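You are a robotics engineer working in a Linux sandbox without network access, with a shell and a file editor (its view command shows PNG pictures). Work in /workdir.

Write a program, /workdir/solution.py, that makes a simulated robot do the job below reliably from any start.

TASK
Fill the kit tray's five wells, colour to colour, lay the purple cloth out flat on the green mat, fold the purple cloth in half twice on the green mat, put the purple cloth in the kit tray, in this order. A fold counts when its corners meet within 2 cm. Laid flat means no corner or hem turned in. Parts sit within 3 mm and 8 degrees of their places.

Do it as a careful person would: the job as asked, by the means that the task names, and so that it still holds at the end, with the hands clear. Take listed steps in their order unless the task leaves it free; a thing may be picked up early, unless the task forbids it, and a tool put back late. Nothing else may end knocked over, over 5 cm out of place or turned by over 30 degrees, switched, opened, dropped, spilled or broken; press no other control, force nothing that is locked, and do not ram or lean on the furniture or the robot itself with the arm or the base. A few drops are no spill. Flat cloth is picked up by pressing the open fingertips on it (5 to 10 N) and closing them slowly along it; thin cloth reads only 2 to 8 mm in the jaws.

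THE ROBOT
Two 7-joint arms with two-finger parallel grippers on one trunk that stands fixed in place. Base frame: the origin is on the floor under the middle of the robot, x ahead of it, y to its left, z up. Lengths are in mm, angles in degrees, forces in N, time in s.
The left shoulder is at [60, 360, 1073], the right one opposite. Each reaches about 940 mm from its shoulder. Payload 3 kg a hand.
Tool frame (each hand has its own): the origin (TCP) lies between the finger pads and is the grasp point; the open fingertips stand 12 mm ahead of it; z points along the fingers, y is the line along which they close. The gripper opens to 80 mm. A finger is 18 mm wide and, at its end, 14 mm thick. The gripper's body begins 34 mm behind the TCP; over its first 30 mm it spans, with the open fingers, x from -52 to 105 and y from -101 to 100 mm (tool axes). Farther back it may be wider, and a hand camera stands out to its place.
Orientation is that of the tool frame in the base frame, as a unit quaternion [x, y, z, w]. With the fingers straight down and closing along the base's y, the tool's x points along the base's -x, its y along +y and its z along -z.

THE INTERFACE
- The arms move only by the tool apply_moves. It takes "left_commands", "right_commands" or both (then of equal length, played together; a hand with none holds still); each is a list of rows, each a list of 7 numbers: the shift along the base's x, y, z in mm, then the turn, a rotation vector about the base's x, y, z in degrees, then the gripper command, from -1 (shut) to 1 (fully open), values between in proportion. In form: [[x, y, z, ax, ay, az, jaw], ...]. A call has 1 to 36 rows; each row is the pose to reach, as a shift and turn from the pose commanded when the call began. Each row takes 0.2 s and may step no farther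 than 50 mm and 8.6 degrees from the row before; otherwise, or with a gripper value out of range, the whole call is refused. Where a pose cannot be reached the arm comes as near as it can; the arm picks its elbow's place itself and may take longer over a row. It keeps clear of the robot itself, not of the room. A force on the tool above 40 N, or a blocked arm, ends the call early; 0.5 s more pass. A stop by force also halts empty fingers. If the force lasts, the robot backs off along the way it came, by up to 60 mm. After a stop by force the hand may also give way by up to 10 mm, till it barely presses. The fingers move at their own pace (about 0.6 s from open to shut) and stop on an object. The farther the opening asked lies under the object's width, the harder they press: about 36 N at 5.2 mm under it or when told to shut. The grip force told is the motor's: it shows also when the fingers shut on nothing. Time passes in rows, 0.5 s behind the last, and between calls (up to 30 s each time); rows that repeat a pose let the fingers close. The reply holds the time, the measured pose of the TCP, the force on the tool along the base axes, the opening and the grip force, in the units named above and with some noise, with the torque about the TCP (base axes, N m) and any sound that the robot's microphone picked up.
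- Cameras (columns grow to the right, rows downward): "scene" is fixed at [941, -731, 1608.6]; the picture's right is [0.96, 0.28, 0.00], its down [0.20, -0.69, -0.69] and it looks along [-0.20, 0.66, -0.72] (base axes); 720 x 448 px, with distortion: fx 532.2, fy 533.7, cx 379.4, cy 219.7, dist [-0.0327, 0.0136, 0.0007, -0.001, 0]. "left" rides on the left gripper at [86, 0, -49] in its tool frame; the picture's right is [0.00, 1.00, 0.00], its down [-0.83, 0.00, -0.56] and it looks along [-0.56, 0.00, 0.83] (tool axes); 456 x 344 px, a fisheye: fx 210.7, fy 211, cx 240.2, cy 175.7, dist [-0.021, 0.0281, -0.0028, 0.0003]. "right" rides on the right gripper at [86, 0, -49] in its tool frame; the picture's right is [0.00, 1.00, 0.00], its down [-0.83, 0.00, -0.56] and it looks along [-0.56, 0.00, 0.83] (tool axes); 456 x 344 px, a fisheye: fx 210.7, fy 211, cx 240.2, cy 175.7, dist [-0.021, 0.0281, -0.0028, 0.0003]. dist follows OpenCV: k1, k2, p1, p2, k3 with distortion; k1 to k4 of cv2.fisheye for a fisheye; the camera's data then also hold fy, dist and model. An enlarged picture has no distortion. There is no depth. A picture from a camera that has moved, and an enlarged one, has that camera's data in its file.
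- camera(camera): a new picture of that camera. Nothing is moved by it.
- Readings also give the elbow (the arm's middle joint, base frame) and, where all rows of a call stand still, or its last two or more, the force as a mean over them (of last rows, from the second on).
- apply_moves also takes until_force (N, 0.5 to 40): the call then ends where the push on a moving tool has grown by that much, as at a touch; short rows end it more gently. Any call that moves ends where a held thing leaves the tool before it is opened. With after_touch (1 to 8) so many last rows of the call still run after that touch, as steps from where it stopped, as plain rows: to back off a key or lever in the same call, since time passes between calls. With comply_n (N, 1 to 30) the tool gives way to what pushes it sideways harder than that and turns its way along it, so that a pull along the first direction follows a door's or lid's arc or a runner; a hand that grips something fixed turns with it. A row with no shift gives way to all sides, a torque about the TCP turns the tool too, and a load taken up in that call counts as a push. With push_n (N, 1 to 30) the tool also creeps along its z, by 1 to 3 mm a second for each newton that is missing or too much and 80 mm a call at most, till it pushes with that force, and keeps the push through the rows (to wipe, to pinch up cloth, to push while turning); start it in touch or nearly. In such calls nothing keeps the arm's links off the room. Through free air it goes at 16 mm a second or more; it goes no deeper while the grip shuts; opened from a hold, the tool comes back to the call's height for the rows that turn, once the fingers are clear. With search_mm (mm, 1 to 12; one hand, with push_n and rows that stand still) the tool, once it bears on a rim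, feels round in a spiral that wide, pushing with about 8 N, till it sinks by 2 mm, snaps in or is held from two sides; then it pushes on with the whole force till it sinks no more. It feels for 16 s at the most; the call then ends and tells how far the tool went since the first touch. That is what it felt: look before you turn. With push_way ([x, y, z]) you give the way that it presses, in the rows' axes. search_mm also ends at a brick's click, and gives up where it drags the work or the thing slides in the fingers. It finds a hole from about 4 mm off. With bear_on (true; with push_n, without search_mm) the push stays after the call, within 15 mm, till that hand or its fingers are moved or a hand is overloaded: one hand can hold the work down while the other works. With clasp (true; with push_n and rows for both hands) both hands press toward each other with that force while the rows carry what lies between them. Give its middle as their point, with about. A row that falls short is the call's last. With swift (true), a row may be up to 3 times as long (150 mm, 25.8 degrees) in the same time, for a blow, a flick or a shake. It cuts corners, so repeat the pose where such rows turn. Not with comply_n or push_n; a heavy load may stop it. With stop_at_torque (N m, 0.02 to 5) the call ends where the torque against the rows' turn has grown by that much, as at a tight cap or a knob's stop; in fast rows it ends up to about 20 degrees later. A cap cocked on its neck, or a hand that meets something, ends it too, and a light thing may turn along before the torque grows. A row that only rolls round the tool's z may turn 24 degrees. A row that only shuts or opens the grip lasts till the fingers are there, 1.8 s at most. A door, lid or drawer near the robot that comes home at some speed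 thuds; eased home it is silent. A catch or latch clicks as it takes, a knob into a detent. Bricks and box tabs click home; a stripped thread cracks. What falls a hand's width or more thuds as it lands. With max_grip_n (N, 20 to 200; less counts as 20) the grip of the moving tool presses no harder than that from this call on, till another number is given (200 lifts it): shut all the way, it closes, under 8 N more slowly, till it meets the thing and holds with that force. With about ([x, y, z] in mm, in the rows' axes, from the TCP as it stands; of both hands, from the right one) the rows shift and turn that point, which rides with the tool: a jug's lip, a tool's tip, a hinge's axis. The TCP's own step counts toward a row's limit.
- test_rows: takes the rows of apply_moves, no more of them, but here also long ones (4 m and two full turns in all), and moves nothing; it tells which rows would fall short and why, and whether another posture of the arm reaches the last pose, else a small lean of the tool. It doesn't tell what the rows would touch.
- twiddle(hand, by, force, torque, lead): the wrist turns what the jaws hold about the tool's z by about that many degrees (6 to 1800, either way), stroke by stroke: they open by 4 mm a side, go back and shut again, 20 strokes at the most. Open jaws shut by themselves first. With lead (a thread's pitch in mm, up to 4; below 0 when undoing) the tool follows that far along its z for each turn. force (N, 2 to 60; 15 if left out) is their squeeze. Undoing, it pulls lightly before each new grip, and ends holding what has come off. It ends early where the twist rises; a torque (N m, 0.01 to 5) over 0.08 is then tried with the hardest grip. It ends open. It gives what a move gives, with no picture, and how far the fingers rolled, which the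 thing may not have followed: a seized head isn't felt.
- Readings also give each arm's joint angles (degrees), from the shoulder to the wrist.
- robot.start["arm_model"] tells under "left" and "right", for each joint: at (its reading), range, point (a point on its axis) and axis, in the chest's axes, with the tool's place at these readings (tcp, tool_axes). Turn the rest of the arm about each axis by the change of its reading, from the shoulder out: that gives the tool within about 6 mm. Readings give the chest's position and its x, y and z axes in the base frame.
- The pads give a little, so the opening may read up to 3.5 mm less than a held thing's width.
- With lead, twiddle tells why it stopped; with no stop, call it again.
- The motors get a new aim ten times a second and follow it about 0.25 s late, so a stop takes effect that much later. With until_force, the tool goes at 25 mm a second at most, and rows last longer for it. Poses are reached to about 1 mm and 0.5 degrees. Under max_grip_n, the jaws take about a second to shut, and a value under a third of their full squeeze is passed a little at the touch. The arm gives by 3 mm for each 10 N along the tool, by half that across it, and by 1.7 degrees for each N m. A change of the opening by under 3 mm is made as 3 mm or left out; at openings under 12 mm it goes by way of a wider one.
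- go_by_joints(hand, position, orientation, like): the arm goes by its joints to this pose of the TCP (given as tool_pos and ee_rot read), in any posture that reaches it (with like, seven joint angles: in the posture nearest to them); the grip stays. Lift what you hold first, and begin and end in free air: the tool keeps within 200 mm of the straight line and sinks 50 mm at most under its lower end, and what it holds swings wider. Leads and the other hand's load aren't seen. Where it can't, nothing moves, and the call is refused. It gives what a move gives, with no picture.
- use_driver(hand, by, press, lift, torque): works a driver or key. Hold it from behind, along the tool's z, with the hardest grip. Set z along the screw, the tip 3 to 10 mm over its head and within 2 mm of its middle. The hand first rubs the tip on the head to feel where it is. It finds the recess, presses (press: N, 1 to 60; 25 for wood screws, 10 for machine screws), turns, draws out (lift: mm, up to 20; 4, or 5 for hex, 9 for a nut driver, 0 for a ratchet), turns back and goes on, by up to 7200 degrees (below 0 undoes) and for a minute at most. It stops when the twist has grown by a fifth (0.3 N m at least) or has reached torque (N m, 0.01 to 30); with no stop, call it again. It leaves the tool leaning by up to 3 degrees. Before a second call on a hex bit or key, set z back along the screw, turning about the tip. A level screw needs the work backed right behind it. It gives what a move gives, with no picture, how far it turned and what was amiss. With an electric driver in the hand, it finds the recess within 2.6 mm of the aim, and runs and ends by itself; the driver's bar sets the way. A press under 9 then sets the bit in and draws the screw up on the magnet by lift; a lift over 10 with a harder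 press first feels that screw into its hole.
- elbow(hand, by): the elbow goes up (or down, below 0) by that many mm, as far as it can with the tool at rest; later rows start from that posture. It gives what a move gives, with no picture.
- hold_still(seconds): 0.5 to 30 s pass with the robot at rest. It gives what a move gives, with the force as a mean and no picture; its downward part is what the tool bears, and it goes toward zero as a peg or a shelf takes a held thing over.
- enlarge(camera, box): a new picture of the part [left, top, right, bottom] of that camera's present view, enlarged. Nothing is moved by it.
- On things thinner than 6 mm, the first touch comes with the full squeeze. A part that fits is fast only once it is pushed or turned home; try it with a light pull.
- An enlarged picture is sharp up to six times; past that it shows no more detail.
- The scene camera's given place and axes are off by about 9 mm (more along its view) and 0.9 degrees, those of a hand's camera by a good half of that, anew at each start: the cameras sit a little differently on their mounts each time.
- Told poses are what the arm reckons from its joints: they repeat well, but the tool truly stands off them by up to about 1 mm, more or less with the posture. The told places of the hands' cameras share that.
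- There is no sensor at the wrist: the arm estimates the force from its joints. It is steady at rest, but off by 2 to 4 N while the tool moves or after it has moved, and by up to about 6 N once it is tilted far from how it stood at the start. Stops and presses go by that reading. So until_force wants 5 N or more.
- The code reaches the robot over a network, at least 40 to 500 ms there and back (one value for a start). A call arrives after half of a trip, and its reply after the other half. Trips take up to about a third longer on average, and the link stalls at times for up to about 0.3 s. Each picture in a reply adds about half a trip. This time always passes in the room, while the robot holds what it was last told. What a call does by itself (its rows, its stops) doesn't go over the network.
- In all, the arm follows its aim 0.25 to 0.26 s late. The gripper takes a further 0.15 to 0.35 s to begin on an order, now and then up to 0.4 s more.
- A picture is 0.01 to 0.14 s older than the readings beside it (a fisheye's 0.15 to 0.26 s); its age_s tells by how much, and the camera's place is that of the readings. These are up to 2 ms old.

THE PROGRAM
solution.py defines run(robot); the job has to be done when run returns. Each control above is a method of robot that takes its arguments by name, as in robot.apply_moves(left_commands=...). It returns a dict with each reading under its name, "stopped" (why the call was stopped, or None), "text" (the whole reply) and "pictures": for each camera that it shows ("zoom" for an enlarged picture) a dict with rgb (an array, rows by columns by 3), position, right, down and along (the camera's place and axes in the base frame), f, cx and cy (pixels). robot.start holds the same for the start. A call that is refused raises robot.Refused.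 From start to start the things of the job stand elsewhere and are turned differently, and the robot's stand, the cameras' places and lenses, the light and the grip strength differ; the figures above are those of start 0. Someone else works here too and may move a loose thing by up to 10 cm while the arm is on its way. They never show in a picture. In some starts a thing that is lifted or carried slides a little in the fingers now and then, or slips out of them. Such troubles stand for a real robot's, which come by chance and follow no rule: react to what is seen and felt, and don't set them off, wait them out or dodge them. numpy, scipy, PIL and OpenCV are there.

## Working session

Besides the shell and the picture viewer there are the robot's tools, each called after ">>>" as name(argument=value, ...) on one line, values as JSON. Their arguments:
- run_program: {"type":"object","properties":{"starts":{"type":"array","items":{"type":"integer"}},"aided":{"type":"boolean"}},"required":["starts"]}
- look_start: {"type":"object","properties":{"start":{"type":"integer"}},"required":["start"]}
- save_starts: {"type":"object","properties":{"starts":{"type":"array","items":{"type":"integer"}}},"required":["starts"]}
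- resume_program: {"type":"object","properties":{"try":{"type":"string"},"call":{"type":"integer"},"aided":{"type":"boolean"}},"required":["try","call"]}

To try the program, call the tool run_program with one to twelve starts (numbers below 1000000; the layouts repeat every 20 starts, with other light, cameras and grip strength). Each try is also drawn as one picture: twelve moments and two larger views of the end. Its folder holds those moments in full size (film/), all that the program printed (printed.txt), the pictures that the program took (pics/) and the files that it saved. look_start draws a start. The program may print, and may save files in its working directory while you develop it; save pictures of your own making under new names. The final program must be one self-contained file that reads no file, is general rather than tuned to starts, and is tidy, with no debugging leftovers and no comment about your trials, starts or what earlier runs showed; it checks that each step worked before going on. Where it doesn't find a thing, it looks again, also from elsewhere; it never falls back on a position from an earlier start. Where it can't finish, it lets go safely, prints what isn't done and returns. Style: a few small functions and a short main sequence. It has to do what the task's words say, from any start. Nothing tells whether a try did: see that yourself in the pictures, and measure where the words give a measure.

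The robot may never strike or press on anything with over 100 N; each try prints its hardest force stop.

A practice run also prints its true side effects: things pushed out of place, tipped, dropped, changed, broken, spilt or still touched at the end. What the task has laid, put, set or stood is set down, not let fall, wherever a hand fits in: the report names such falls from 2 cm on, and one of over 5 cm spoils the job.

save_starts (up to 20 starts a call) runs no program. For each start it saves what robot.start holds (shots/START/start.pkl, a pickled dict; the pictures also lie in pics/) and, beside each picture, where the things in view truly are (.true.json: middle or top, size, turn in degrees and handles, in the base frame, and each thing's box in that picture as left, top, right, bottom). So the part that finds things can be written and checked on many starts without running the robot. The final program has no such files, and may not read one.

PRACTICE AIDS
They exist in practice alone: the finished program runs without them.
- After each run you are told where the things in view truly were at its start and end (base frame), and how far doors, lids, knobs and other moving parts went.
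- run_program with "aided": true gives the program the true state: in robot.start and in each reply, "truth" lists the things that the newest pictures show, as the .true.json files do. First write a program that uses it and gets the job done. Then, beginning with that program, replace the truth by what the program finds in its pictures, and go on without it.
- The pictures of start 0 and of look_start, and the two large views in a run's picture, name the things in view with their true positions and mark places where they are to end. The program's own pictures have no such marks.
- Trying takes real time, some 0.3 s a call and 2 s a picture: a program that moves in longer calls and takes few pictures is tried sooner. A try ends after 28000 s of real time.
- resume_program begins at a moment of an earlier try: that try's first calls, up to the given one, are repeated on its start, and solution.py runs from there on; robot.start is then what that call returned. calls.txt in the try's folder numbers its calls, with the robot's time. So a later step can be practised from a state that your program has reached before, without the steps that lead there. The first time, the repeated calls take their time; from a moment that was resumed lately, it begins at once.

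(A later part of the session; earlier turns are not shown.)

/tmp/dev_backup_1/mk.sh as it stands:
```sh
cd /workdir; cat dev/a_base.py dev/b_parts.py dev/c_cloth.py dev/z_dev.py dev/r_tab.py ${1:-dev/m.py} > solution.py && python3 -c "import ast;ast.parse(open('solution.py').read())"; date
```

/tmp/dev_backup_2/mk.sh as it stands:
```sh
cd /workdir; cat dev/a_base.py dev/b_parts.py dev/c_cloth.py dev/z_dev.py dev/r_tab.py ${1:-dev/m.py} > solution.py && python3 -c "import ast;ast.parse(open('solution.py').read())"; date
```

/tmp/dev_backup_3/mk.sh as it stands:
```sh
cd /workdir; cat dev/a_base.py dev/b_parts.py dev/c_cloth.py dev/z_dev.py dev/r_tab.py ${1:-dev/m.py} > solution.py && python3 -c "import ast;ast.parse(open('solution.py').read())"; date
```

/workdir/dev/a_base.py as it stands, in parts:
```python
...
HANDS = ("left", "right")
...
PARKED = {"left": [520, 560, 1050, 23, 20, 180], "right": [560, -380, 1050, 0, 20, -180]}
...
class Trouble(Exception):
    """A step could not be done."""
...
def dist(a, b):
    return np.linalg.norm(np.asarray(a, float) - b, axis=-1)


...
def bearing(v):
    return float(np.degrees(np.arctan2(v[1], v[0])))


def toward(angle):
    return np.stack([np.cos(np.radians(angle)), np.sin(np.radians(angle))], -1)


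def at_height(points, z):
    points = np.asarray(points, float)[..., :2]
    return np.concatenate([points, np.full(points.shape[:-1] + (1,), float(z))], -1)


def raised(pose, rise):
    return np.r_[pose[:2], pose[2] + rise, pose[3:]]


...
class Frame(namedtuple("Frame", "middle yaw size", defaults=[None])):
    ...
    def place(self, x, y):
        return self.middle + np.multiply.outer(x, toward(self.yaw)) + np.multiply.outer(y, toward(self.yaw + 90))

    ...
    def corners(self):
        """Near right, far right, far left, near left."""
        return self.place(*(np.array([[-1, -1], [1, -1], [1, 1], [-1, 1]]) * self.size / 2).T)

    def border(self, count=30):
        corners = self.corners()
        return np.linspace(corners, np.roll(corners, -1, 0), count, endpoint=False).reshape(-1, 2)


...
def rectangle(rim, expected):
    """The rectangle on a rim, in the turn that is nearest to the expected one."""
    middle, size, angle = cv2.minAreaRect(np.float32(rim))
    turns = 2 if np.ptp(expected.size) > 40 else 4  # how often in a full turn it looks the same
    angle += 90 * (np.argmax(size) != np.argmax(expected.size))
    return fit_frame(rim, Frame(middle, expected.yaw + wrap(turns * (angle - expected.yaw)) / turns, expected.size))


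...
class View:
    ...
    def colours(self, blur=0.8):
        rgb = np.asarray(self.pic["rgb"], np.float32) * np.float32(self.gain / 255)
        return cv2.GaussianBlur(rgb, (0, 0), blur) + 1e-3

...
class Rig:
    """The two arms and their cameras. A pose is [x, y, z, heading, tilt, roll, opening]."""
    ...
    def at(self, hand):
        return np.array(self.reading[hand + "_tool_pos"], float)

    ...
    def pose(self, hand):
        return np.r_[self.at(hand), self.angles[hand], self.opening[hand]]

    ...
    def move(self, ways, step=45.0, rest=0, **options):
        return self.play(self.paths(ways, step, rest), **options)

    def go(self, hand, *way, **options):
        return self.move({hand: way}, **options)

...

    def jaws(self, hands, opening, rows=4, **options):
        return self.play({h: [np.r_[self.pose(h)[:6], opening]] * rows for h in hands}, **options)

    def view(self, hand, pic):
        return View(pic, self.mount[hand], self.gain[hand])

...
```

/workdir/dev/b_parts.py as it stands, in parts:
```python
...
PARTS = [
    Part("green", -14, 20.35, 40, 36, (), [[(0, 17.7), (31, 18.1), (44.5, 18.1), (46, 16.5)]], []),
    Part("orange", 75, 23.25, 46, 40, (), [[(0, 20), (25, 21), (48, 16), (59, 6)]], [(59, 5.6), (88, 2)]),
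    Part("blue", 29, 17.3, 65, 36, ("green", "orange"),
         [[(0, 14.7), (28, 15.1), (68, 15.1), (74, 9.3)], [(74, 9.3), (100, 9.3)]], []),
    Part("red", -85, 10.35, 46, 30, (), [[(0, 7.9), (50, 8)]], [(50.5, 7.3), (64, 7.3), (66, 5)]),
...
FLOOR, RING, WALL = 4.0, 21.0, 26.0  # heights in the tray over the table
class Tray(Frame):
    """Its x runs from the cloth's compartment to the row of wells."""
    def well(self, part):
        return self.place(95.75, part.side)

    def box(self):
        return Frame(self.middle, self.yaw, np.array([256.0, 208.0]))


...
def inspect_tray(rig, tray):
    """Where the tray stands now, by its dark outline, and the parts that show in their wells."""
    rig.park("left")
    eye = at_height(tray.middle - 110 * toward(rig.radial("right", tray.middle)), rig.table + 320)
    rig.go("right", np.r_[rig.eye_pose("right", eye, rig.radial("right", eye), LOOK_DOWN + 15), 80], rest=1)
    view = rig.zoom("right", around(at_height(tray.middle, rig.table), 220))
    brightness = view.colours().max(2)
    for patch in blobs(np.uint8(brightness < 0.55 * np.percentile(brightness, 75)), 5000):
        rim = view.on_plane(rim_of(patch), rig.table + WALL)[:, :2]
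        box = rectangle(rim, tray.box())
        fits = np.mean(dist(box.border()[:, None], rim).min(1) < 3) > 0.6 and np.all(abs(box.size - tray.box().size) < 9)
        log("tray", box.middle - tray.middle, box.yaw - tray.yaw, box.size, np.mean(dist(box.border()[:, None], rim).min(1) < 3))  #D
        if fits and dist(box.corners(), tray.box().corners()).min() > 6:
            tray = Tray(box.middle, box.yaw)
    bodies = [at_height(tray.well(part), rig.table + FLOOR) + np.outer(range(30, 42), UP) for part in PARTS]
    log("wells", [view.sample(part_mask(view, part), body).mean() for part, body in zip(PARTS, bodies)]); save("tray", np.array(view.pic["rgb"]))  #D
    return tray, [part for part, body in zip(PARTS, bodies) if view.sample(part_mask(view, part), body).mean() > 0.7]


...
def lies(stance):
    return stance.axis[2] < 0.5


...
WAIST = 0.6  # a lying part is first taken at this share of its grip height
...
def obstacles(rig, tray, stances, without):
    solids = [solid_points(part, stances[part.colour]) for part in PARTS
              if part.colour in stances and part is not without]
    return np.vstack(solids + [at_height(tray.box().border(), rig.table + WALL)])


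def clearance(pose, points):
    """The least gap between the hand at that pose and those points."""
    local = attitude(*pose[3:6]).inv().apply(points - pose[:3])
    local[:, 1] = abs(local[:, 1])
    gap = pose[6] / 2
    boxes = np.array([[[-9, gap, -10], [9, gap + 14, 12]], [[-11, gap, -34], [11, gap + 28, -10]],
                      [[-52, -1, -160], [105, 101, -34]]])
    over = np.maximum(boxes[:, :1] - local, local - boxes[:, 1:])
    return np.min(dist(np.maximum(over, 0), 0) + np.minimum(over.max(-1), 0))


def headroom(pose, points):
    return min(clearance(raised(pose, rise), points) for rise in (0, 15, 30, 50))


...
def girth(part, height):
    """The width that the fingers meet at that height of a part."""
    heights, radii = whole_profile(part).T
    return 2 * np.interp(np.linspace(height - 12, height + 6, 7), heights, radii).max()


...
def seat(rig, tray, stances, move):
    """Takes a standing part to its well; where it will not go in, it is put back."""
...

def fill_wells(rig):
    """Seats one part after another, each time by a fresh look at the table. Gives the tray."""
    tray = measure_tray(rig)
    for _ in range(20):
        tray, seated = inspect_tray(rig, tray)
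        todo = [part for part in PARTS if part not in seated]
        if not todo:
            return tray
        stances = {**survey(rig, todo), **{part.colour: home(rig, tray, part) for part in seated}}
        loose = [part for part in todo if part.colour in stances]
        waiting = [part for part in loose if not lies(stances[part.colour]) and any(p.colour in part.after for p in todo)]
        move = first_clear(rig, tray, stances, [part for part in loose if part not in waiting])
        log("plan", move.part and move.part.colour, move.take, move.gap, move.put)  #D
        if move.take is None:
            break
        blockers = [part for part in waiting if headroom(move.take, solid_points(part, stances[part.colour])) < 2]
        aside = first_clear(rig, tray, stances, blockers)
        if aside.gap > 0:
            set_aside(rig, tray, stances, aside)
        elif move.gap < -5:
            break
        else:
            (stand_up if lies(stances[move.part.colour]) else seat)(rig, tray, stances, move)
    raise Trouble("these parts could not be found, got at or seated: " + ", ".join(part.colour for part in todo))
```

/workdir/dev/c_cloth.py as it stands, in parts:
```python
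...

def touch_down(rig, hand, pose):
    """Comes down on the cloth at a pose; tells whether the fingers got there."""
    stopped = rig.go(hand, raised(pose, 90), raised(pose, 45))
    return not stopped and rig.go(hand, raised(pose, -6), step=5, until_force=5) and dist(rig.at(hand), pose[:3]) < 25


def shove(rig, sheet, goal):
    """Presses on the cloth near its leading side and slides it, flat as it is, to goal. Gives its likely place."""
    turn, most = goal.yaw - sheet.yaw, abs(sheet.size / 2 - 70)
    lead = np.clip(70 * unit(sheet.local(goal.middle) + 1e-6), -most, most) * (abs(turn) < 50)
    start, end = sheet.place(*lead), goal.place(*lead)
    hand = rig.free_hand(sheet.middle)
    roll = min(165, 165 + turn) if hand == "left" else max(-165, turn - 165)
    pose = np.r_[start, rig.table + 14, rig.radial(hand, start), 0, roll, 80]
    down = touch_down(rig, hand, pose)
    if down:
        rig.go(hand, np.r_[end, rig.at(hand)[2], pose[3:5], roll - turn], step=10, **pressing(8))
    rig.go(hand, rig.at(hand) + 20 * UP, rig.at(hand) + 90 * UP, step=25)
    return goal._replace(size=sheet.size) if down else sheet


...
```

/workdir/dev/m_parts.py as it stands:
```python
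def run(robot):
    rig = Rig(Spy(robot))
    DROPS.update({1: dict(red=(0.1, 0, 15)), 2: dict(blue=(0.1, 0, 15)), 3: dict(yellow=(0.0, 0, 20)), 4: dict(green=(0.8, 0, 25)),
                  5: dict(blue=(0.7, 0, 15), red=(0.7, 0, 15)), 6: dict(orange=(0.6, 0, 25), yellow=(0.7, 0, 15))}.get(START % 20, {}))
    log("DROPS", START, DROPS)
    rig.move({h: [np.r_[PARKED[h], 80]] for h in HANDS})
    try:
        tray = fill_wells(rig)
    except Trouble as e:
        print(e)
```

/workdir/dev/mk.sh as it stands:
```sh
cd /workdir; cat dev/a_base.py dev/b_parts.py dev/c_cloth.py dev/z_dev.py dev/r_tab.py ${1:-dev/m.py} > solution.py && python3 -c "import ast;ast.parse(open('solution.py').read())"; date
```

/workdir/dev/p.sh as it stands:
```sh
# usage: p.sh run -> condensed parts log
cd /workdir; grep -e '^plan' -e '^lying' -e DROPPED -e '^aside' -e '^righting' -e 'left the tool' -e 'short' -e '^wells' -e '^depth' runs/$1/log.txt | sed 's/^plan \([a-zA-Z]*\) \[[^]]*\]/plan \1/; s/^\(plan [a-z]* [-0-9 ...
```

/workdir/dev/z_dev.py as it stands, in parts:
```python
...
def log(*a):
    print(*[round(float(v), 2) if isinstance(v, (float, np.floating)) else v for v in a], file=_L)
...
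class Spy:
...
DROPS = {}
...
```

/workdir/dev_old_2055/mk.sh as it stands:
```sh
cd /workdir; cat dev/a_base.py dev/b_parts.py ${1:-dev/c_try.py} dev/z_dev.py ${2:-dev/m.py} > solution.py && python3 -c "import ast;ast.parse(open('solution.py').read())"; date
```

View /workdir/dev/s.png

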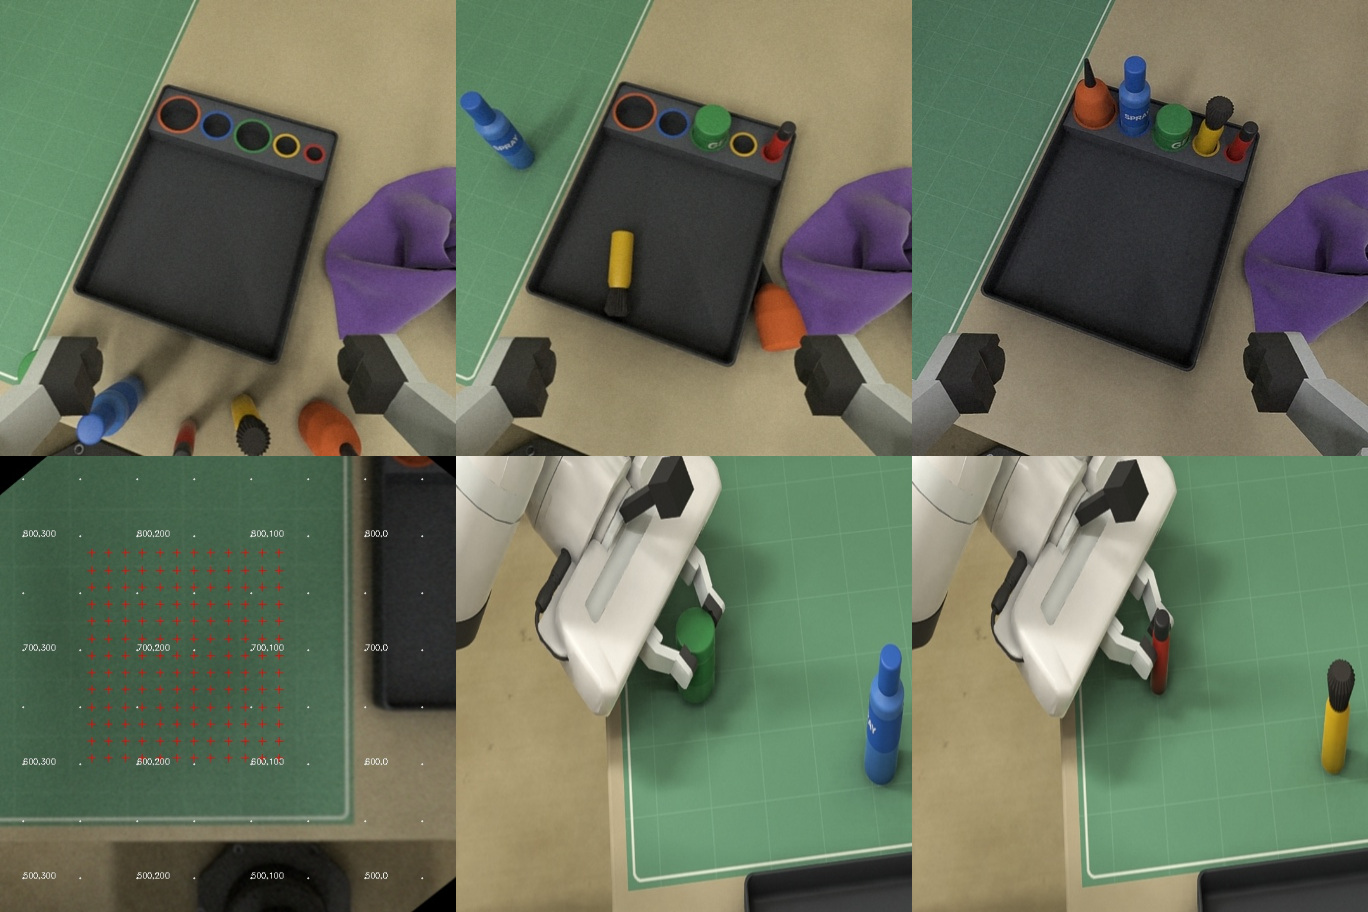

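```bash
cd /workdir && sed -n '/^DROPPED/,/^lying/p' runs/057_start3/log.txt | sed 's/ q\[[^]]*\] e\[[^]]*\]//g' | grep -v saved | cut -c1-170 | sed -n 10,24p; python3 - <<'EOF'
B = open('/workdir/dev/b_parts.py').read()
def rep(s, a, b):
    assert s.count(a) == 1, (s.count(a), a)
    return s.replace(a, b)
def put(s, a, b, new):
    i = s.index(a); j = s.index(b, i) if b else len(s)
    return s[:i] + new + s[j:]
B = rep(B, "[[-52, -1, -160], [105, 101, -34]]])", "[[-52, -1, -160], [38, 101, -34]], [[0, -1, -160], [105, 30, -34]]])  # fingertip, finger, body, camera")
B = put(B, "        box = rectangle(rim, tray.box())", "    log(\"wells\"", '''        box = rectangle(rim, tray.box())
        seen = Tray(box.place((length - box.size[0]) / 2, 0), box.yaw)  # parts may hide the far wall
        fits = np.mean(dist(seen.box().border()[:, None], rim).min(1) < 3) > 0.6
        log("tray", seen.middle - tray.middle, seen.yaw - tray.yaw, box.size, np.mean(dist(seen.box().border()[:, None], rim).min(1) < 3))  #D
        if fits and dist(seen.box().corners(), tray.box().corners()).min() > 6:
            tray = seen
    bodies = [np.linspace(*(np.r_[tray.well(part) - 6 * toward(tray.yaw), rig.table + FLOOR + height]
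                            for height in (26, part.pieces[0][-1][0] - 12)), 15) for part in PARTS]
''')
B = rep(B, "    brightness = view.colours().max(2)\n", "    brightness, length = view.colours().max(2), tray.box().size[0]\n")
B = rep(B, "body).mean() > 0.7]", "body).mean() > 0.6]")
B = rep(B, '''def fill_wells(rig):''', '''def roll_clear(rig, tray, stances, move):
    """Rolls a lying part under the shut fingertips, away from what leaves no room for a finger beside it."""
    part, stance, points = move.part, stances[move.part.colour], obstacles(rig, tray, stances, move.part)
    across = np.r_[toward(bearing(stance.axis) + 90), np.zeros(5)]
    way = max((across, -across), key=lambda way: headroom(move.take + 25 * way, points))
    top = np.r_[at_height(move.take, stance.foot[2] + girth(part, WAIST * part.grip) / 2 + 12), move.take[3:6], 0]
    shift = next((shift for shift in range(-9, 9, 3) if headroom(top + shift * way, points) > 2), 9)
    log("roll", top, way[:2], shift)  #D
    if touch_down(rig, "right", top + shift * way):
        rig.go("right", rig.at("right") + 2 * (13 - shift) * way[:3], step=3)
    rig.go("right", at_height(rig.at("right"), rig.table + 160), step=25)


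def fill_wells(rig):''')
B = put(B, "        elif move.gap < -5:", "    raise Trouble(\"these parts", '''        elif lies(stances[move.part.colour]):
            (stand_up if move.gap > 1 else roll_clear)(rig, tray, stances, move)
        elif move.gap > -3:
            seat(rig, tray, stances, move)
        else:
            break
''')
C = open('/workdir/dev/c_cloth.py').read()
i = C.index('def touch_down('); j = C.index('def shove(')
C = C[:i] + C[j:]
C = C.replace('touch_down(rig, hand, pose)', 'rig.touch_down(hand, pose)')
B = B.replace('touch_down(rig, "right", ', 'rig.touch_down("right", ')
A = open('/workdir/dev/a_base.py').read()
A = rep(A, "    def jaws(self", '''    def touch_down(self, hand, pose):
        """Comes down on something at a pose; tells whether the fingers met it there."""
        return (not self.go(hand, raised(pose, 90), raised(pose, 45))
                and self.go(hand, raised(pose, -6), step=5, until_force=5) and dist(self.at(hand), pose[:3]) < 25)

    def jaws(self''')
for n, s in (('a_base', A), ('b_parts', B), ('c_cloth', C)): open(f'/workdir/dev/{n}.py', 'w').write(s)
EOF
sh dev/mk.sh dev/m_parts.py; python3 dev/names.py
```

```text
wells [np.float32(1.0), np.float32(1.0), np.float32(1.0), np.float32(1.0), np.float32(0.0)]
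#135 t=233.6 (3s) apply_moves  r:[721.0, -132.5, 943.2] F[-0.9, -0.2, 0.2] w80.1 g0.1  
#137 t=236.3 (4s) apply_moves  r:[666.7, -332.4, 935.7] F[-0.7, 0.7, -0.4] w80.1 g0.0  
found yellow [ 595.7  -221.49  741.  ] [-0. -0.  1.] [0.72 0.84]
#139 right hand would fall short: row 16, 17, 18 (row 16: joint 2, 7 at its end (1 is at the shoulder); short by 23.0 mm and 3.0 degrees; another posture of the arm reach
plan yellow [ 595.7  -221.49  811.     14.5    32.   -180.     40.  ] 56.13 [ 872.59 -164.18  814.97   53.55   32.   -180.     33.  ]
#141 t=239.7 (2s) apply_moves  r:[629.9, -212.7, 890.6] F[-1.5, -0.2, -0.2] w80.1 g0.0  
refit yellow [1.68 0.92 0.05] [-0. -0.  1.] 0.93 
#143 t=241.9 (3s) apply_moves  r:[597.2, -220.2, 836.5] F[-0.1, 1.0, -0.2] w40.0 g0.0  
#144 t=243.9 (3s) apply_moves {'until_force': 9} r:[597.8, -221.0, 811.0] F[-1.4, 1.5, 0.4] w40.0 g0.1  
#145 t=246.0 (3s) apply_moves {'max_grip_n': 25} r:[598.1, -221.1, 811.4] F[-1.8, 0.8, 1.2] w23.0 g23.2  
#146 t=247.6 (4s) apply_moves  r:[630.4, -213.2, 860.8] F[-0.9, -0.6, 0.3] w0.0 g25.4 stopped in row 4 (right hand): the held thing left the tool; the commanded pose is n
#147 t=248.7 (1s) apply_moves  r:[630.4, -212.8, 860.8] F[-0.6, -0.4, -0.3] w0.0 g24.9  
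#148 t=250.2 (2s) apply_moves  r:[630.4, -212.8, 860.8] F[-0.7, -0.4, -0.3] w10.0 g0.1  
#149 t=251.9 (2s) apply_moves  r:[602.0, -223.6, 910.6] F[-0.5, 1.1, 0.5] w10.0 g0.0  
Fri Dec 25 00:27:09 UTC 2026
undefined set() unused {'run', 'pickle', '__init__', 'resume', 'pack_cloth', '__getattr__'}
```

```bash
cd /workdir && cat > dev/m_parts.py <<'EOF'
def run(robot):
    rig = Rig(Spy(robot))
    DROPS.update({7: dict(green=(0.25, 0, 30), red=(0.3, 0, 15)), 8: dict(blue=(0.15, 0, 30), orange=(0.1, 0, 30)), 9: dict(yellow=(0.2, 0, 30), orange=(0.3, -20, 35)),
                  3: dict(blue=(0.3, 0, -20), yellow=(0.1, 0, -25)), 11: dict(red=(0.15, 0, 30), green=(0.1, 0, 40)), 12: dict(blue=(0.0, 0, 30), yellow=(0.4, 0, 20)),
                  5: dict(blue=(0.7, 0, 15), red=(0.7, 0, 15)), 6: dict(orange=(0.6, 0, 25), yellow=(0.7, 0, 15))}.get(START % 20, {}))
    log("DROPS", START, DROPS)
    rig.move({h: [np.r_[PARKED[h], 80]] for h in HANDS})
    try:
        tray = fill_wells(rig)
    except Trouble as e:
        print(e)
EOF
sed -i 's/^cd \/workdir; grep -e .^plan. -e .^lying./cd \/workdir; grep -e "^roll" -e "^plan" -e "^lying"/; s/ -e .short. / /' dev/p.sh; sh dev/mk.sh dev/m_parts.py
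```

```text
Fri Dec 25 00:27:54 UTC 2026
```

>>> run_program(starts=[3,5,6,7,8,9,11,12], aided=true)

```text
start 3: the program ran to its end; ended at 230 s after 125 calls; force stops 0; side effects: none; picture: runs/058_start3/film.png
truly, at the start (base frame, mm): air bulb middle [648.0, -292.0, 784.0], turned -116.0 degrees; pocket spray middle [602.0, -92.0, 790.0], turned -114.0 degrees; gel pot middle [577.0, -22.0, 763.0], turned -103.0 degrees; key brush middle [597.0, -219.0, 781.0], turned -74.0 degrees; lens pen middle [599.0, -146.0, 773.0], turned -68.0 degrees; purple cloth middle [796.0, -354.0, 760.0], its own corners [[742.0, -428.0, 742.0], [810.0, -380.0, 741.0], [921.0, -359.0, 741.0], [690.0, -272.0, 741.0]], 31% lying open; green mat top [885.0, 360.0, 740.0], turned -90.0 degrees; kit tray top [745.0, -110.0, 744.0], turned -90.0 degrees; portable drive middle [660.0, -510.0, 748.0], turned -86.0 degrees; flat mailing box left front ear middle [644.0, -601.0, 741.0], turned to -0.0 degrees (shut 90.0, open 0.0); usb hub middle [800.0, -510.0, 749.0], turned -95.0 degrees; flat mailing box left side middle [740.0, -601.0, 741.0], turned to 0.0 degrees (shut 90.0, open 0.0)
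truly, at the end (base frame, mm): air bulb middle [872.0, -35.0, 788.0], turned -156.0 degrees; pocket spray middle [613.0, 115.0, 755.0], turned -129.0 degrees; gel pot middle [872.0, -123.0, 767.0], turned -75.0 degrees; key brush middle [597.0, -219.0, 781.0], turned -74.0 degrees; lens pen middle [599.0, -146.0, 773.0], turned -68.0 degrees; purple cloth middle [796.0, -354.0, 760.0], its own corners [[742.0, -428.0, 742.0], [810.0, -380.0, 741.0], [921.0, -359.0, 741.0], [690.0, -272.0, 741.0]], 31% lying open; green mat top [885.0, 360.0, 740.0], turned -90.0 degrees; kit tray top [745.0, -110.0, 744.0], turned -90.0 degrees; kit tray middle [776.0, -110.0, 753.0], turned -90.0 degrees; blue t-shirt middle [804.0, 554.0, 786.0], its own corners (two of the hem, then the upper outer ends) [[902.0, 511.0, 742.0], [870.0, 530.0, 741.0], [900.0, 594.0, 770.0], [900.0, 579.0, 744.0]], the middle of its top edge [745.0, 576.0, 819.0], 12% lying open
truly, parts that move: flat mailing box left front ear turns from 90 (shut) to 0 (open) degrees: -0 at the start, -0 to -0 on the way, -0 at the end; flat mailing box left side turns from 90 (shut) to 0 (open) degrees: 0 at the start, 0 to 0 on the way, 0 at the end; flat mailing box left back ear turns from 90 (shut) to 0 (open) degrees: 0 at the start, 0 to 0 on the way, 0 at the end; flat mailing box left lid wing turns from 90 (shut) to 0 (open) degrees: 0 at the start, 0 to 0 on the way, 0 at the end
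there is no room to stand the blue part up

start 5: the program ran to its end; ended at 320 s after 192 calls; force stops 0; side effects: none; picture: runs/058_start5/film.png
truly, at the start (base frame, mm): air bulb middle [655.0, -312.0, 784.0], turned -97.0 degrees; pocket spray middle [604.0, -82.0, 790.0], turned -96.0 degrees; gel pot middle [591.0, -17.0, 763.0], turned -67.0 degrees; key brush middle [587.0, -189.0, 781.0], turned -67.0 degrees; lens pen middle [559.0, -141.0, 773.0], turned -87.0 degrees; purple cloth middle [796.0, -354.0, 760.0], its own corners [[742.0, -428.0, 742.0], [810.0, -380.0, 741.0], [921.0, -359.0, 741.0], [690.0, -272.0, 741.0]], 31% lying open; green mat top [885.0, 360.0, 740.0], turned -90.0 degrees; kit tray top [745.0, -110.0, 744.0], turned -90.0 degrees; portable drive middle [660.0, -510.0, 748.0], turned -86.0 degrees; flat mailing box left front ear middle [644.0, -601.0, 741.0], turned to -0.0 degrees (shut 90.0, open 0.0); kit tray middle [776.0, -110.0, 753.0], turned -90.0 degrees
truly, at the end (base frame, mm): air bulb middle [872.0, -31.0, 788.0], turned -89.0 degrees; pocket spray middle [871.0, -76.0, 794.0], turned -92.0 degrees; gel pot middle [872.0, -120.0, 767.0], turned -24.0 degrees; key brush middle [871.0, -158.0, 785.0], turned -32.0 degrees; lens pen middle [706.0, -183.0, 752.0], turned -80.0 degrees; purple cloth middle [796.0, -354.0, 760.0], its own corners [[742.0, -428.0, 742.0], [810.0, -380.0, 741.0], [921.0, -359.0, 741.0], [690.0, -272.0, 741.0]], 31% lying open; green mat top [885.0, 360.0, 740.0], turned -90.0 degrees; kit tray top [745.0, -105.0, 744.0], turned -90.0 degrees; kit tray middle [776.0, -105.0, 753.0], turned -90.0 degrees; blue t-shirt middle [804.0, 554.0, 786.0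], its own corners (two of the hem, then the upper outer ends) [[902.0, 511.0, 742.0], [870.0, 530.0, 741.0], [900.0, 594.0, 770.0], [900.0, 579.0, 744.0]], the middle of its top edge [745.0, 576.0, 819.0], 12% lying open; portable drive middle [660.0, -510.0, 748.0], turned -86.0 degrees; usb hub middle [800.0, -510.0, 749.0], turned -95.0 degrees
truly, parts that move: flat mailing box left front ear turns from 90 (shut) to 0 (open) degrees: -0 at the start, -0 to -0 on the way, -0 at the end; flat mailing box left side turns from 90 (shut) to 0 (open) degrees: 0 at the start, 0 to 0 on the way, 0 at the end; flat mailing box left back ear turns from 90 (shut) to 0 (open) degrees: 0 at the start, 0 to 0 on the way, 0 at the end; flat mailing box left lid wing turns from 90 (shut) to 0 (open) degrees: 0 at the start, 0 to 0 on the way, 0 at the end

start 6: the program ran to its end; ended at 394 s after 197 calls; force stops 0; side effects: none; picture: runs/058_start6/film.png
truly, at the start (base frame, mm): air bulb middle [610.0, -271.0, 784.0], turned -67.0 degrees; pocket spray middle [577.0, -91.0, 790.0], turned -83.0 degrees; gel pot middle [579.0, -18.0, 763.0], turned -101.0 degrees; key brush middle [601.0, -198.0, 781.0], turned -118.0 degrees; lens pen middle [566.0, -155.0, 773.0], turned -78.0 degrees; purple cloth middle [796.0, -354.0, 760.0], its own corners [[742.0, -428.0, 742.0], [810.0, -380.0, 741.0], [921.0, -359.0, 741.0], [690.0, -272.0, 741.0]], 31% lying open; green mat top [885.0, 360.0, 740.0], turned -90.0 degrees; kit tray top [745.0, -110.0, 744.0], turned -90.0 degrees; portable drive middle [660.0, -510.0, 748.0], turned -86.0 degrees; flat mailing box left front ear middle [644.0, -601.0, 741.0], turned to -0.0 degrees (shut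 90.0, open 0.0); usb hub middle [800.0, -510.0, 749.0], turned -95.0 degrees; flat mailing box left side middle [740.0, -601.0, 741.0], turned to 0.0 degrees (shut 90.0, open 0.0); kit tray middle [776.0, -110.0, 753.0], turned -90.0 degrees; blue t-shirt middle [804.0, 554.0, 786.0], its own corners (two of the hem, then the upper outer ends) [[902.0, 511.0, 742.0], [870.0, 530.0, 741.0], [900.0, 594.0, 770.0], [900.0, 579.0, 744.0]], the middle of its top edge [745.0, 576.0, 819.0], 12% lying open
truly, at the end (base frame, mm): air bulb middle [871.0, -35.0, 788.0], turned -81.0 degrees; pocket spray middle [871.0, -81.0, 794.0], turned -26.0 degrees; gel pot middle [873.0, -124.0, 767.0], turned -53.0 degrees; key brush middle [607.0, 123.0, 752.0], turned -118.0 degrees; lens pen middle [872.0, -195.0, 777.0], turned -64.0 degrees; purple cloth middle [796.0, -354.0, 760.0], its own corners [[742.0, -428.0, 742.0], [810.0, -380.0, 741.0], [921.0, -359.0, 741.0], [690.0, -272.0, 741.0]], 31% lying open; green mat top [885.0, 360.0, 740.0], turned -90.0 degrees; kit tray top [745.0, -110.0, 744.0], turned -90.0 degrees; kit tray middle [776.0, -110.0, 753.0], turned -90.0 degrees; blue t-shirt middle [804.0, 554.0, 786.0], its own corners (two of the hem, then the upper outer ends) [[902.0, 511.0, 742.0], [870.0, 530.0, 741.0], [900.0, 594.0, 770.0], [900.0, 579.0, 744.0]], the middle of its top edge [745.0, 576.0, 819.0], 12% lying open
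truly, parts that move: flat mailing box left front ear turns from 90 (shut) to 0 (open) degrees: -0 at the start, -0 to -0 on the way, -0 at the end; flat mailing box left side turns from 90 (shut) to 0 (open) degrees: 0 at the start, 0 to 0 on the way, 0 at the end; flat mailing box left back ear turns from 90 (shut) to 0 (open) degrees: 0 at the start, 0 to 0 on the way, 0 at the end; flat mailing box left lid wing turns from 90 (shut) to 0 (open) degrees: 0 at the start, 0 to 0 on the way, 0 at the end
there is no room to stand the yellow part up

start 7: the program ran to its end; ended at 722 s after 399 calls; force stops 0; side effects: none; picture: runs/058_start7/film.png
truly, at the start (base frame, mm): air bulb middle [597.0, -274.0, 784.0], turned -99.0 degrees; pocket spray middle [587.0, -97.0, 790.0], turned -66.0 degrees; gel pot middle [576.0, -15.0, 763.0], turned -82.0 degrees; key brush middle [603.0, -195.0, 781.0], turned -91.0 degrees; lens pen middle [620.0, -145.0, 773.0], turned -66.0 degrees; purple cloth middle [796.0, -354.0, 760.0], its own corners [[742.0, -428.0, 742.0], [810.0, -381.0, 741.0], [921.0, -359.0, 741.0], [690.0, -273.0, 741.0]], 31% lying open; green mat top [885.0, 360.0, 740.0], turned -90.0 degrees; kit tray top [745.0, -110.0, 744.0], turned -90.0 degrees; portable drive middle [660.0, -510.0, 748.0], turned -86.0 degrees
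truly, at the end (base frame, mm): air bulb middle [872.0, -35.0, 788.0], turned -86.0 degrees; pocket spray middle [871.0, -82.0, 794.0], turned -13.0 degrees; gel pot middle [872.0, -125.0, 767.0], turned 76.0 degrees; key brush middle [603.0, -195.0, 781.0], turned -91.0 degrees; lens pen middle [872.0, -196.0, 777.0], turned -127.0 degrees; purple cloth middle [796.0, -354.0, 760.0], its own corners [[742.0, -428.0, 742.0], [810.0, -381.0, 741.0], [921.0, -359.0, 741.0], [690.0, -273.0, 741.0]], 31% lying open; green mat top [885.0, 360.0, 740.0], turned -90.0 degrees; kit tray top [745.0, -110.0, 744.0], turned -90.0 degrees; kit tray middle [776.0, -110.0, 753.0], turned -90.0 degrees; usb hub middle [800.0, -510.0, 749.0], turned -95.0 degrees; blue t-shirt middle [804.0, 554.0, 786.0], its own corners (two of the hem, then the upper outer ends) [[902.0, 510.0, 742.0], [870.0, 529.0, 741.0], [901.0, 593.0, 770.0], [900.0, 579.0, 744.0]], the middle of its top edge [745.0, 575.0, 819.0], 12% lying open; portable drive middle [660.0, -510.0, 748.0], turned -86.0 degrees; flat mailing box left back ear middle [834.0, -601.0, 741.0], turned to 0.0 degrees (shut 90.0, open 0.0); flat mailing box left side middle [740.0, -601.0, 741.0], turned to 0.0 degrees (shut 90.0, open 0.0)
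truly, parts that move: flat mailing box left front ear turns from 90 (shut) to 0 (open) degrees: -0 at the start, -0 to -0 on the way, -0 at the end; flat mailing box left side turns from 90 (shut) to 0 (open) degrees: 0 at the start, 0 to 0 on the way, 0 at the end; flat mailing box left back ear turns from 90 (shut) to 0 (open) degrees: 0 at the start, 0 to 0 on the way, 0 at the end; flat mailing box left lid wing turns from 90 (shut) to 0 (open) degrees: 0 at the start, 0 to 0 on the way, 0 at the end
these parts could not be found, got at or seated: red, yellow

start 8: the program ran to its end; ended at 431 s after 262 calls; force stops 0; side effects: none; picture: runs/058_start8/film.png
truly, at the start (base frame, mm): air bulb middle [608.0, -279.0, 784.0], turned -65.0 degrees; pocket spray middle [573.0, -92.0, 790.0], turned -110.0 degrees; gel pot middle [585.0, -32.0, 763.0], turned -81.0 degrees; key brush middle [568.0, -204.0, 781.0], turned -76.0 degrees; lens pen middle [584.0, -147.0, 773.0], turned -56.0 degrees; purple cloth middle [796.0, -354.0, 760.0], its own corners [[742.0, -428.0, 742.0], [810.0, -380.0, 741.0], [921.0, -359.0, 741.0], [690.0, -272.0, 741.0]], 31% lying open; green mat top [885.0, 360.0, 740.0], turned -90.0 degrees; kit tray top [745.0, -110.0, 744.0], turned -90.0 degrees; portable drive middle [660.0, -510.0, 748.0], turned -86.0 degrees; kit tray middle [776.0, -110.0, 753.0], turned -90.0 degrees; flat mailing box left front ear middle [644.0, -601.0, 741.0], turned to -0.0 degrees (shut 90.0, open 0.0)
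truly, at the end (base frame, mm): air bulb middle [871.0, -35.0, 788.0], turned 88.0 degrees; pocket spray middle [871.0, -81.0, 794.0], turned -1.0 degrees; gel pot middle [871.0, -124.0, 767.0], turned 12.0 degrees; key brush middle [872.0, -163.0, 785.0], turned -39.0 degrees; lens pen middle [871.0, -196.0, 777.0], turned 3.0 degrees; purple cloth middle [796.0, -353.0, 759.0], its own corners [[742.0, -428.0, 742.0], [810.0, -380.0, 741.0], [921.0, -359.0, 741.0], [692.0, -279.0, 741.0]], 31% lying open; green mat top [885.0, 360.0, 740.0], turned -90.0 degrees; kit tray top [745.0, -110.0, 744.0], turned -90.0 degrees; kit tray middle [776.0, -110.0, 753.0], turned -90.0 degrees; blue t-shirt middle [804.0, 554.0, 786.0], its own corners (two of the hem, then the upper outer ends) [[902.0, 511.0, 742.0], [870.0, 530.0, 741.0], [900.0, 594.0, 770.0], [900.0, 579.0, 744.0]], the middle of its top edge [745.0, 576.0, 819.0], 12% lying open; portable drive middle [660.0, -510.0, 748.0], turned -86.0 degrees; usb hub middle [800.0, -510.0, 749.0], turned -95.0 degrees
truly, parts that move: flat mailing box left front ear turns from 90 (shut) to 0 (open) degrees: -0 at the start, -0 to -0 on the way, -0 at the end; flat mailing box left side turns from 90 (shut) to 0 (open) degrees: 0 at the start, 0 to 0 on the way, 0 at the end; flat mailing box left back ear turns from 90 (shut) to 0 (open) degrees: 0 at the start, 0 to 0 on the way, 0 at the end; flat mailing box left lid wing turns from 90 (shut) to 0 (open) degrees: 0 at the start, 0 to 0 on the way, 0 at the end; flat mailing box front wall turns from 90 (shut) to 0 (open) degrees: -0 at the start, -0 to -0 on the way, -0 at the end

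start 9: the program ran to its end; ended at 432 s after 269 calls; force stops 0; side effects: none; picture: runs/058_start9/film.png
truly, at the start (base frame, mm): air bulb middle [627.0, -278.0, 784.0], turned -70.0 degrees; pocket spray middle [611.0, -89.0, 790.0], turned -80.0 degrees; gel pot middle [579.0, -16.0, 763.0], turned -70.0 degrees; key brush middle [586.0, -207.0, 781.0], turned -108.0 degrees; lens pen middle [566.0, -165.0, 773.0], turned -96.0 degrees; purple cloth middle [796.0, -354.0, 760.0], its own corners [[742.0, -428.0, 742.0], [810.0, -381.0, 741.0], [921.0, -359.0, 741.0], [690.0, -273.0, 741.0]], 31% lying open; green mat top [885.0, 360.0, 740.0], turned -90.0 degrees; kit tray top [745.0, -110.0, 744.0], turned -90.0 degrees; portable drive middle [660.0, -510.0, 748.0], turned -86.0 degrees; flat mailing box left front ear middle [643.0, -601.0, 741.0], turned to -0.0 degrees (shut 90.0, open 0.0); usb hub middle [800.0, -510.0, 749.0], turned -95.0 degrees; flat mailing box left side middle [740.0, -601.0, 741.0], turned to 0.0 degrees (shut 90.0, open 0.0)
truly, at the end (base frame, mm): air bulb middle [871.0, -35.0, 788.0], turned -25.0 degrees; pocket spray middle [872.0, -82.0, 794.0], turned -57.0 degrees; gel pot middle [873.0, -123.0, 767.0], turned -93.0 degrees; key brush middle [872.0, -162.0, 785.0], turned -35.0 degrees; lens pen middle [872.0, -194.0, 777.0], turned -75.0 degrees; purple cloth middle [796.0, -354.0, 760.0], its own corners [[742.0, -428.0, 742.0], [810.0, -381.0, 741.0], [921.0, -359.0, 741.0], [690.0, -273.0, 741.0]], 31% lying open; green mat top [885.0, 360.0, 740.0], turned -90.0 degrees; kit tray top [745.0, -110.0, 744.0], turned -90.0 degrees; kit tray middle [776.0, -110.0, 753.0],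 turned -90.0 degrees; blue t-shirt middle [804.0, 554.0, 786.0], its own corners (two of the hem, then the upper outer ends) [[902.0, 510.0, 742.0], [870.0, 529.0, 741.0], [901.0, 593.0, 770.0], [900.0, 579.0, 744.0]], the middle of its top edge [745.0, 575.0, 819.0], 12% lying open; portable drive middle [660.0, -510.0, 748.0], turned -86.0 degrees; usb hub middle [800.0, -510.0, 749.0], turned -95.0 degrees
truly, parts that move: flat mailing box left front ear turns from 90 (shut) to 0 (open) degrees: -0 at the start, -0 to -0 on the way, -0 at the end; flat mailing box left side turns from 90 (shut) to 0 (open) degrees: 0 at the start, 0 to 0 on the way, 0 at the end; flat mailing box left back ear turns from 90 (shut) to 0 (open) degrees: 0 at the start, 0 to 0 on the way, 0 at the end; flat mailing box left lid wing turns from 90 (shut) to 0 (open) degrees: 0 at the start, 0 to 0 on the way, 0 at the end; flat mailing box wall top turns from 90 (shut) to 0 (open) degrees: -0 at the start, -0 to -0 on the way, -0 at the end; flat mailing box inner wall turns from 90 (shut) to 0 (open) degrees: 0 at the start, 0 to 0 on the way, 0 at the end; flat mailing box front wall turns from 90 (shut) to 0 (open) degrees: -0 at the start, -0 to -0 on the way, -0 at the end

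start 11: the program ran to its end; ended at 449 s after 305 calls; force stops 0; side effects: kit gel on the floor; picture: runs/058_start11/film.png
truly, at the start (base frame, mm): air bulb middle [642.0, -302.0, 784.0], turned -101.0 degrees; pocket spray middle [609.0, -97.0, 790.0], turned -84.0 degrees; gel pot middle [591.0, -36.0, 763.0], turned -74.0 degrees; key brush middle [603.0, -224.0, 781.0], turned -100.0 degrees; lens pen middle [585.0, -171.0, 773.0], turned -104.0 degrees; purple cloth middle [796.0, -354.0, 760.0], its own corners [[742.0, -428.0, 742.0], [810.0, -380.0, 741.0], [921.0, -359.0, 741.0], [690.0, -272.0, 741.0]], 31% lying open; green mat top [885.0, 360.0, 740.0], turned -90.0 degrees; kit tray top [745.0, -110.0, 744.0], turned -90.0 degrees; portable drive middle [660.0, -510.0, 748.0], turned -86.0 degrees
truly, at the end (base frame, mm): air bulb middle [872.0, -35.0, 788.0], turned -120.0 degrees; pocket spray middle [785.0, 75.0, 790.0], turned -64.0 degrees; key brush middle [727.0, 75.0, 781.0], turned -81.0 degrees; lens pen middle [543.0, -189.0, 748.0], turned -116.0 degrees; purple cloth middle [796.0, -354.0, 760.0], its own corners [[742.0, -428.0, 742.0], [810.0, -380.0, 741.0], [921.0, -359.0, 741.0], [690.0, -272.0, 741.0]], 31% lying open; green mat top [885.0, 360.0, 740.0], turned -90.0 degrees; kit tray top [745.0, -110.0, 744.0], turned -90.0 degrees; kit tray middle [776.0, -110.0, 753.0], turned -90.0 degrees; blue t-shirt middle [804.0, 554.0, 786.0], its own corners (two of the hem, then the upper outer ends) [[902.0, 511.0, 742.0], [870.0, 530.0, 741.0], [900.0, 594.0, 770.0], [900.0, 579.0, 744.0]], the middle of its top edge [745.0, 576.0, 819.0], 12% lying open
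truly, parts that move: flat mailing box left front ear turns from 90 (shut) to 0 (open) degrees: -0 at the start, -0 to -0 on the way, -0 at the end; flat mailing box left side turns from 90 (shut) to 0 (open) degrees: 0 at the start, 0 to 0 on the way, 0 at the end; flat mailing box left back ear turns from 90 (shut) to 0 (open) degrees: 0 at the start, 0 to 0 on the way, 0 at the end; flat mailing box left lid wing turns from 90 (shut) to 0 (open) degrees: 0 at the start, 0 to 0 on the way, 0 at the end; flat mailing box inner wall turns from 90 (shut) to 0 (open) degrees: 0 at the start, 0 to 0 on the way, 0 at the end; flat mailing box wall top turns from 90 (shut) to 0 (open) degrees: -0 at the start, -0 to -0 on the way, -0 at the end; flat mailing box front wall turns from 90 (shut) to 0 (open) degrees: -0 at the start, -0 to -0 on the way, -0 at the end
there is no room to stand the red part up

start 12: the program ran to its end; ended at 535 s after 266 calls; force stops 0; side effects: none; picture: runs/058_start12/film.png
truly, at the start (base frame, mm): air bulb middle [624.0, -265.0, 784.0], turned -101.0 degrees; pocket spray middle [608.0, -85.0, 790.0], turned -88.0 degrees; gel pot middle [601.0, -29.0, 763.0], turned -99.0 degrees; key brush middle [567.0, -188.0, 781.0], turned -79.0 degrees; lens pen middle [613.0, -148.0, 773.0], turned -97.0 degrees; purple cloth middle [796.0, -354.0, 760.0], its own corners [[742.0, -428.0, 742.0], [810.0, -381.0, 741.0], [921.0, -359.0, 741.0], [690.0, -273.0, 741.0]], 31% lying open; green mat top [885.0, 360.0, 740.0], turned -90.0 degrees; kit tray top [745.0, -110.0, 744.0], turned -90.0 degrees; portable drive middle [660.0, -510.0, 748.0], turned -86.0 degrees; flat mailing box left front ear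 middle [643.0, -601.0, 741.0], turned to -0.0 degrees (shut 90.0, open 0.0)
truly, at the end (base frame, mm): air bulb middle [872.0, -35.0, 788.0], turned -139.0 degrees; pocket spray middle [872.0, -82.0, 794.0], turned -2.0 degrees; gel pot middle [872.0, -125.0, 767.0], turned -24.0 degrees; key brush middle [871.0, -164.0, 785.0], turned -172.0 degrees; lens pen middle [871.0, -196.0, 777.0], turned -16.0 degrees; purple cloth middle [796.0, -354.0, 760.0], its own corners [[742.0, -428.0, 742.0], [810.0, -381.0, 741.0], [921.0, -359.0, 741.0], [690.0, -273.0, 741.0]], 31% lying open; green mat top [885.0, 360.0, 740.0], turned -90.0 degrees; kit tray top [745.0, -110.0, 744.0], turned -90.0 degrees; kit tray middle [776.0, -110.0, 753.0], turned -90.0 degrees; blue t-shirt middle [804.0, 554.0, 786.0], its own corners (two of the hem, then the upper outer ends) [[902.0, 510.0, 742.0], [870.0, 529.0, 741.0], [901.0, 593.0, 770.0], [900.0, 579.0, 744.0]], the middle of its top edge [745.0, 575.0, 819.0], 12% lying open; portable drive middle [660.0, -510.0, 748.0], turned -86.0 degrees; usb hub middle [800.0, -510.0, 749.0], turned -95.0 degrees
truly, parts that move: flat mailing box left front ear turns from 90 (shut) to 0 (open) degrees: -0 at the start, -0 to -0 on the way, -0 at the end; flat mailing box left side turns from 90 (shut) to 0 (open) degrees: 0 at the start, 0 to 0 on the way, 0 at the end; flat mailing box left back ear turns from 90 (shut) to 0 (open) degrees: 0 at the start, 0 to 0 on the way, 0 at the end; flat mailing box left lid wing turns from 90 (shut) to 0 (open) degrees: 0 at the start, 0 to 0 on the way, 0 at the end
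```

```bash
cd /workdir; cat > dev/p.sh <<'EOF'
# usage: p.sh run -> condensed parts log, one line a round
cd /workdir; grep -e '^roll' -e '^plan' -e '^lying' -e DROPPED -e '^aside' -e '^righting' -e 'left the tool' -e '^wells' -e '^depth' -e '^ring None' runs/$1/log.txt | sed "s/^plan \([a-zA-Z]*\) \[[^]]*\]/plan \1/; s/^\(plan [a-z]* [-0-9.inf]*\).*/\1/; s/np.float32//g; s/[(),]//g; s/^\(#[0-9]*\).*left the tool.*/\1 SLIP/; s/'yaw'.*'tilt'://; s/'foot_top.*//; s/{'centre'://; s/^\(DROPPED [a-z]*\).*/\1/; s/^righting.*/righting/; s/  */ /g; s/\([0-9][0-9]\)\.[0-9]*/\1/g; s/\([01]\.[0-9]\)[0-9]*/\1/g; s/^wells.*/&/; /^wells/{s/1\.0/1/g; s/0\.0/0/g}" | cut -c1-120 | tr '\n' '|' | sed 's/|wells/\nwells/g' | sed 's/^wells //' | grep -v '^[^|]*|plan [a-z]* [0-9.]*|depth 1[0-9]$' | uniq | cut -c1-260; echo
EOF
for s in 3 5 6 7 11; do echo == $s; sh dev/p.sh 058_start$s | head -12; done; tail -3 runs/058_start5/log.txt | cut -c1-200; cat runs/058_start5/printed.txt
```

```text
== 3
[1 1 0.2 0.3 0]|plan blue 12|DROPPED blue
[1 1 0.2 0.3 0]|lying blue [678 -65 757] [ 1. 0.0 -0. ] [727 -61 759] 90 |plan blue 6.87|righting
[1 1 0.2 0.2 0]|lying blue [575 145 756] [ 0.7 -0.6 0. ] [613 115 755] 90 |plan blue 65|

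== 5
[1 1 0.3 0.3 0]|plan blue 12|DROPPED blue
[1 1 0.2 0.3 0]|lying blue [757 -73 756] [ 0.9 0.1 -0. ] [804 -66 766] 82 |plan red 12|DROPPED red
[1 1 0.2 0.4 0]|lying blue [757 -73 756] [ 0.9 0.1 -0. ] [804 -66 766] 82 |lying red [ 740 -179 749] [-0.9 -0.1 -0. ] [706 -185 752] 90 |plan blue 4.2|righting
[1 1 1 0.9 1]|

== 6
[1 0 0.2 0.2 0]|plan orange 11|DROPPED orange
[1 0 0.2 0.2 0]|plan orange 12|depth 21
[1 1 1 1 0]|plan yellow 47|DROPPED yellow
[1 1 1 1 0]|lying yellow [ 726 -109 753] [-0.8 -0.5 -0. ] [692 -132 756] 89 |plan yellow 11|righting
[1 1 1 1 0]|lying yellow [573 148 752 ] [ 0.7 -0.6 -0. ] [607 123 752] 89 |plan yellow 63|

== 7
[0 0 0.2 0.3 0]|plan green 13|DROPPED green
[1 1 1 0.3 0]|plan red 9.49|DROPPED red
[1 1 1 0.3 0]|lying red [767 -24 749] [ 0.6 -0.7 -0. ] [779 -38 752] 90 |plan red -4.99|roll [ 786 -44 769 23 4. -110 0. ] [-0.7 -0.6] 9
[1 1 1 0.3 0]|lying red [767 -26 749] [ 0.6 -0.7 -0. ] [778 -39 752] 90 |plan red -3.69|roll [ 786 -46 769 23 4. -110 0. ] [-0.7 -0.6] 6
[1 1 1 0.4 0]|lying red [766 -25 749] [ 0.6 -0.7 -0. ] [777 -38 752] 90 |plan red -3.54|roll [ 785 -45 769 23 4. -110 0. ] [-0.7 -0.6] 6
[1 1 1 0.3 0]|lying red [763 -26 749] [ 0.6 -0.7 -0. ] [775 -40 752] 90 |plan red -1.2|roll [ 783 -46 769 23 4. -110 0. ] [-0.7 -0.6] 6
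[1 1 1 0.3 0]|lying red [762 -28 749] [ 0.6 -0.7 -0. ] [774 -42 752] 90 |plan red -0.2|roll [ 781 -48 769 23 2. -110 0. ] [-0.7 -0.6] 3
[1 1 1 0.2 0]|lying red [759 -32 749] [ 0.6 -0.7 -0. ] [770 -45 752] 90 |plan red -0.0|roll [ 778 -52 769 23 2. -110 0. ] [-0.7 -0.6] 0
[1 1 1 0.3 0]|lying red [755 -35 749] [ 0.6 -0.7 -0. ] [766 -49 752] 90 |plan red -1.2|roll [ 774 -55 769 23 0. -110 0. ] [-0.7 -0.6] -6
[1 1 1 0.5 0]|lying red [745 -43 749] [ 0.6 -0.7 -0. ] [757 -57 752] 90 |plan red 0.0|roll [ 764 -63 769 22 0. -110 0. ] [-0.7 -0.6] -9
[1 1 1 0.4 0]|lying red [738 -50 749] [ 0.6 -0.7 -0. ] [749 -63 752] 90 |plan red 1.8|righting
[1 1 1 0.1 0]|lying red [624 83 748] [-0.9 0.3 -0. ] [595 94 748] 90 |plan red 41|righting
== 11
[0 0 0.2 0.2 0]|plan green 12|DROPPED green
[0 1 0.2 0.4 0]|plan red 3.8|DROPPED red
[0 1 0.2 0.3 0]|lying red [ 570 -204 750] [-0.9 0.4 -0. ] [543 -190 748] 90 |plan red -4.62|aside blue [ 785 75 807 30 36 -180 46 ]
[0 1 0.2 0.3 0.1]|lying red [ 571 -204 750] [-0.9 0.4 -0. ] [543 -190 748] 90 |plan red -0.4|aside yellow [ 725 75 812 33 32 -180 40 ]
[0 1 0.2 0.3 0]|lying red [ 571 -203 750] [-0.9 0.4 -0. ] [543 -189 748] 90 |plan red 24|

tray [-0.11  3.76] 0.13 [253.62 210.07] 0.82
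wells [np.float32(1.0), np.float32(1.0), np.float32(1.0), np.float32(0.92277056), np.float32(1.0)]
saved d030_tray
```

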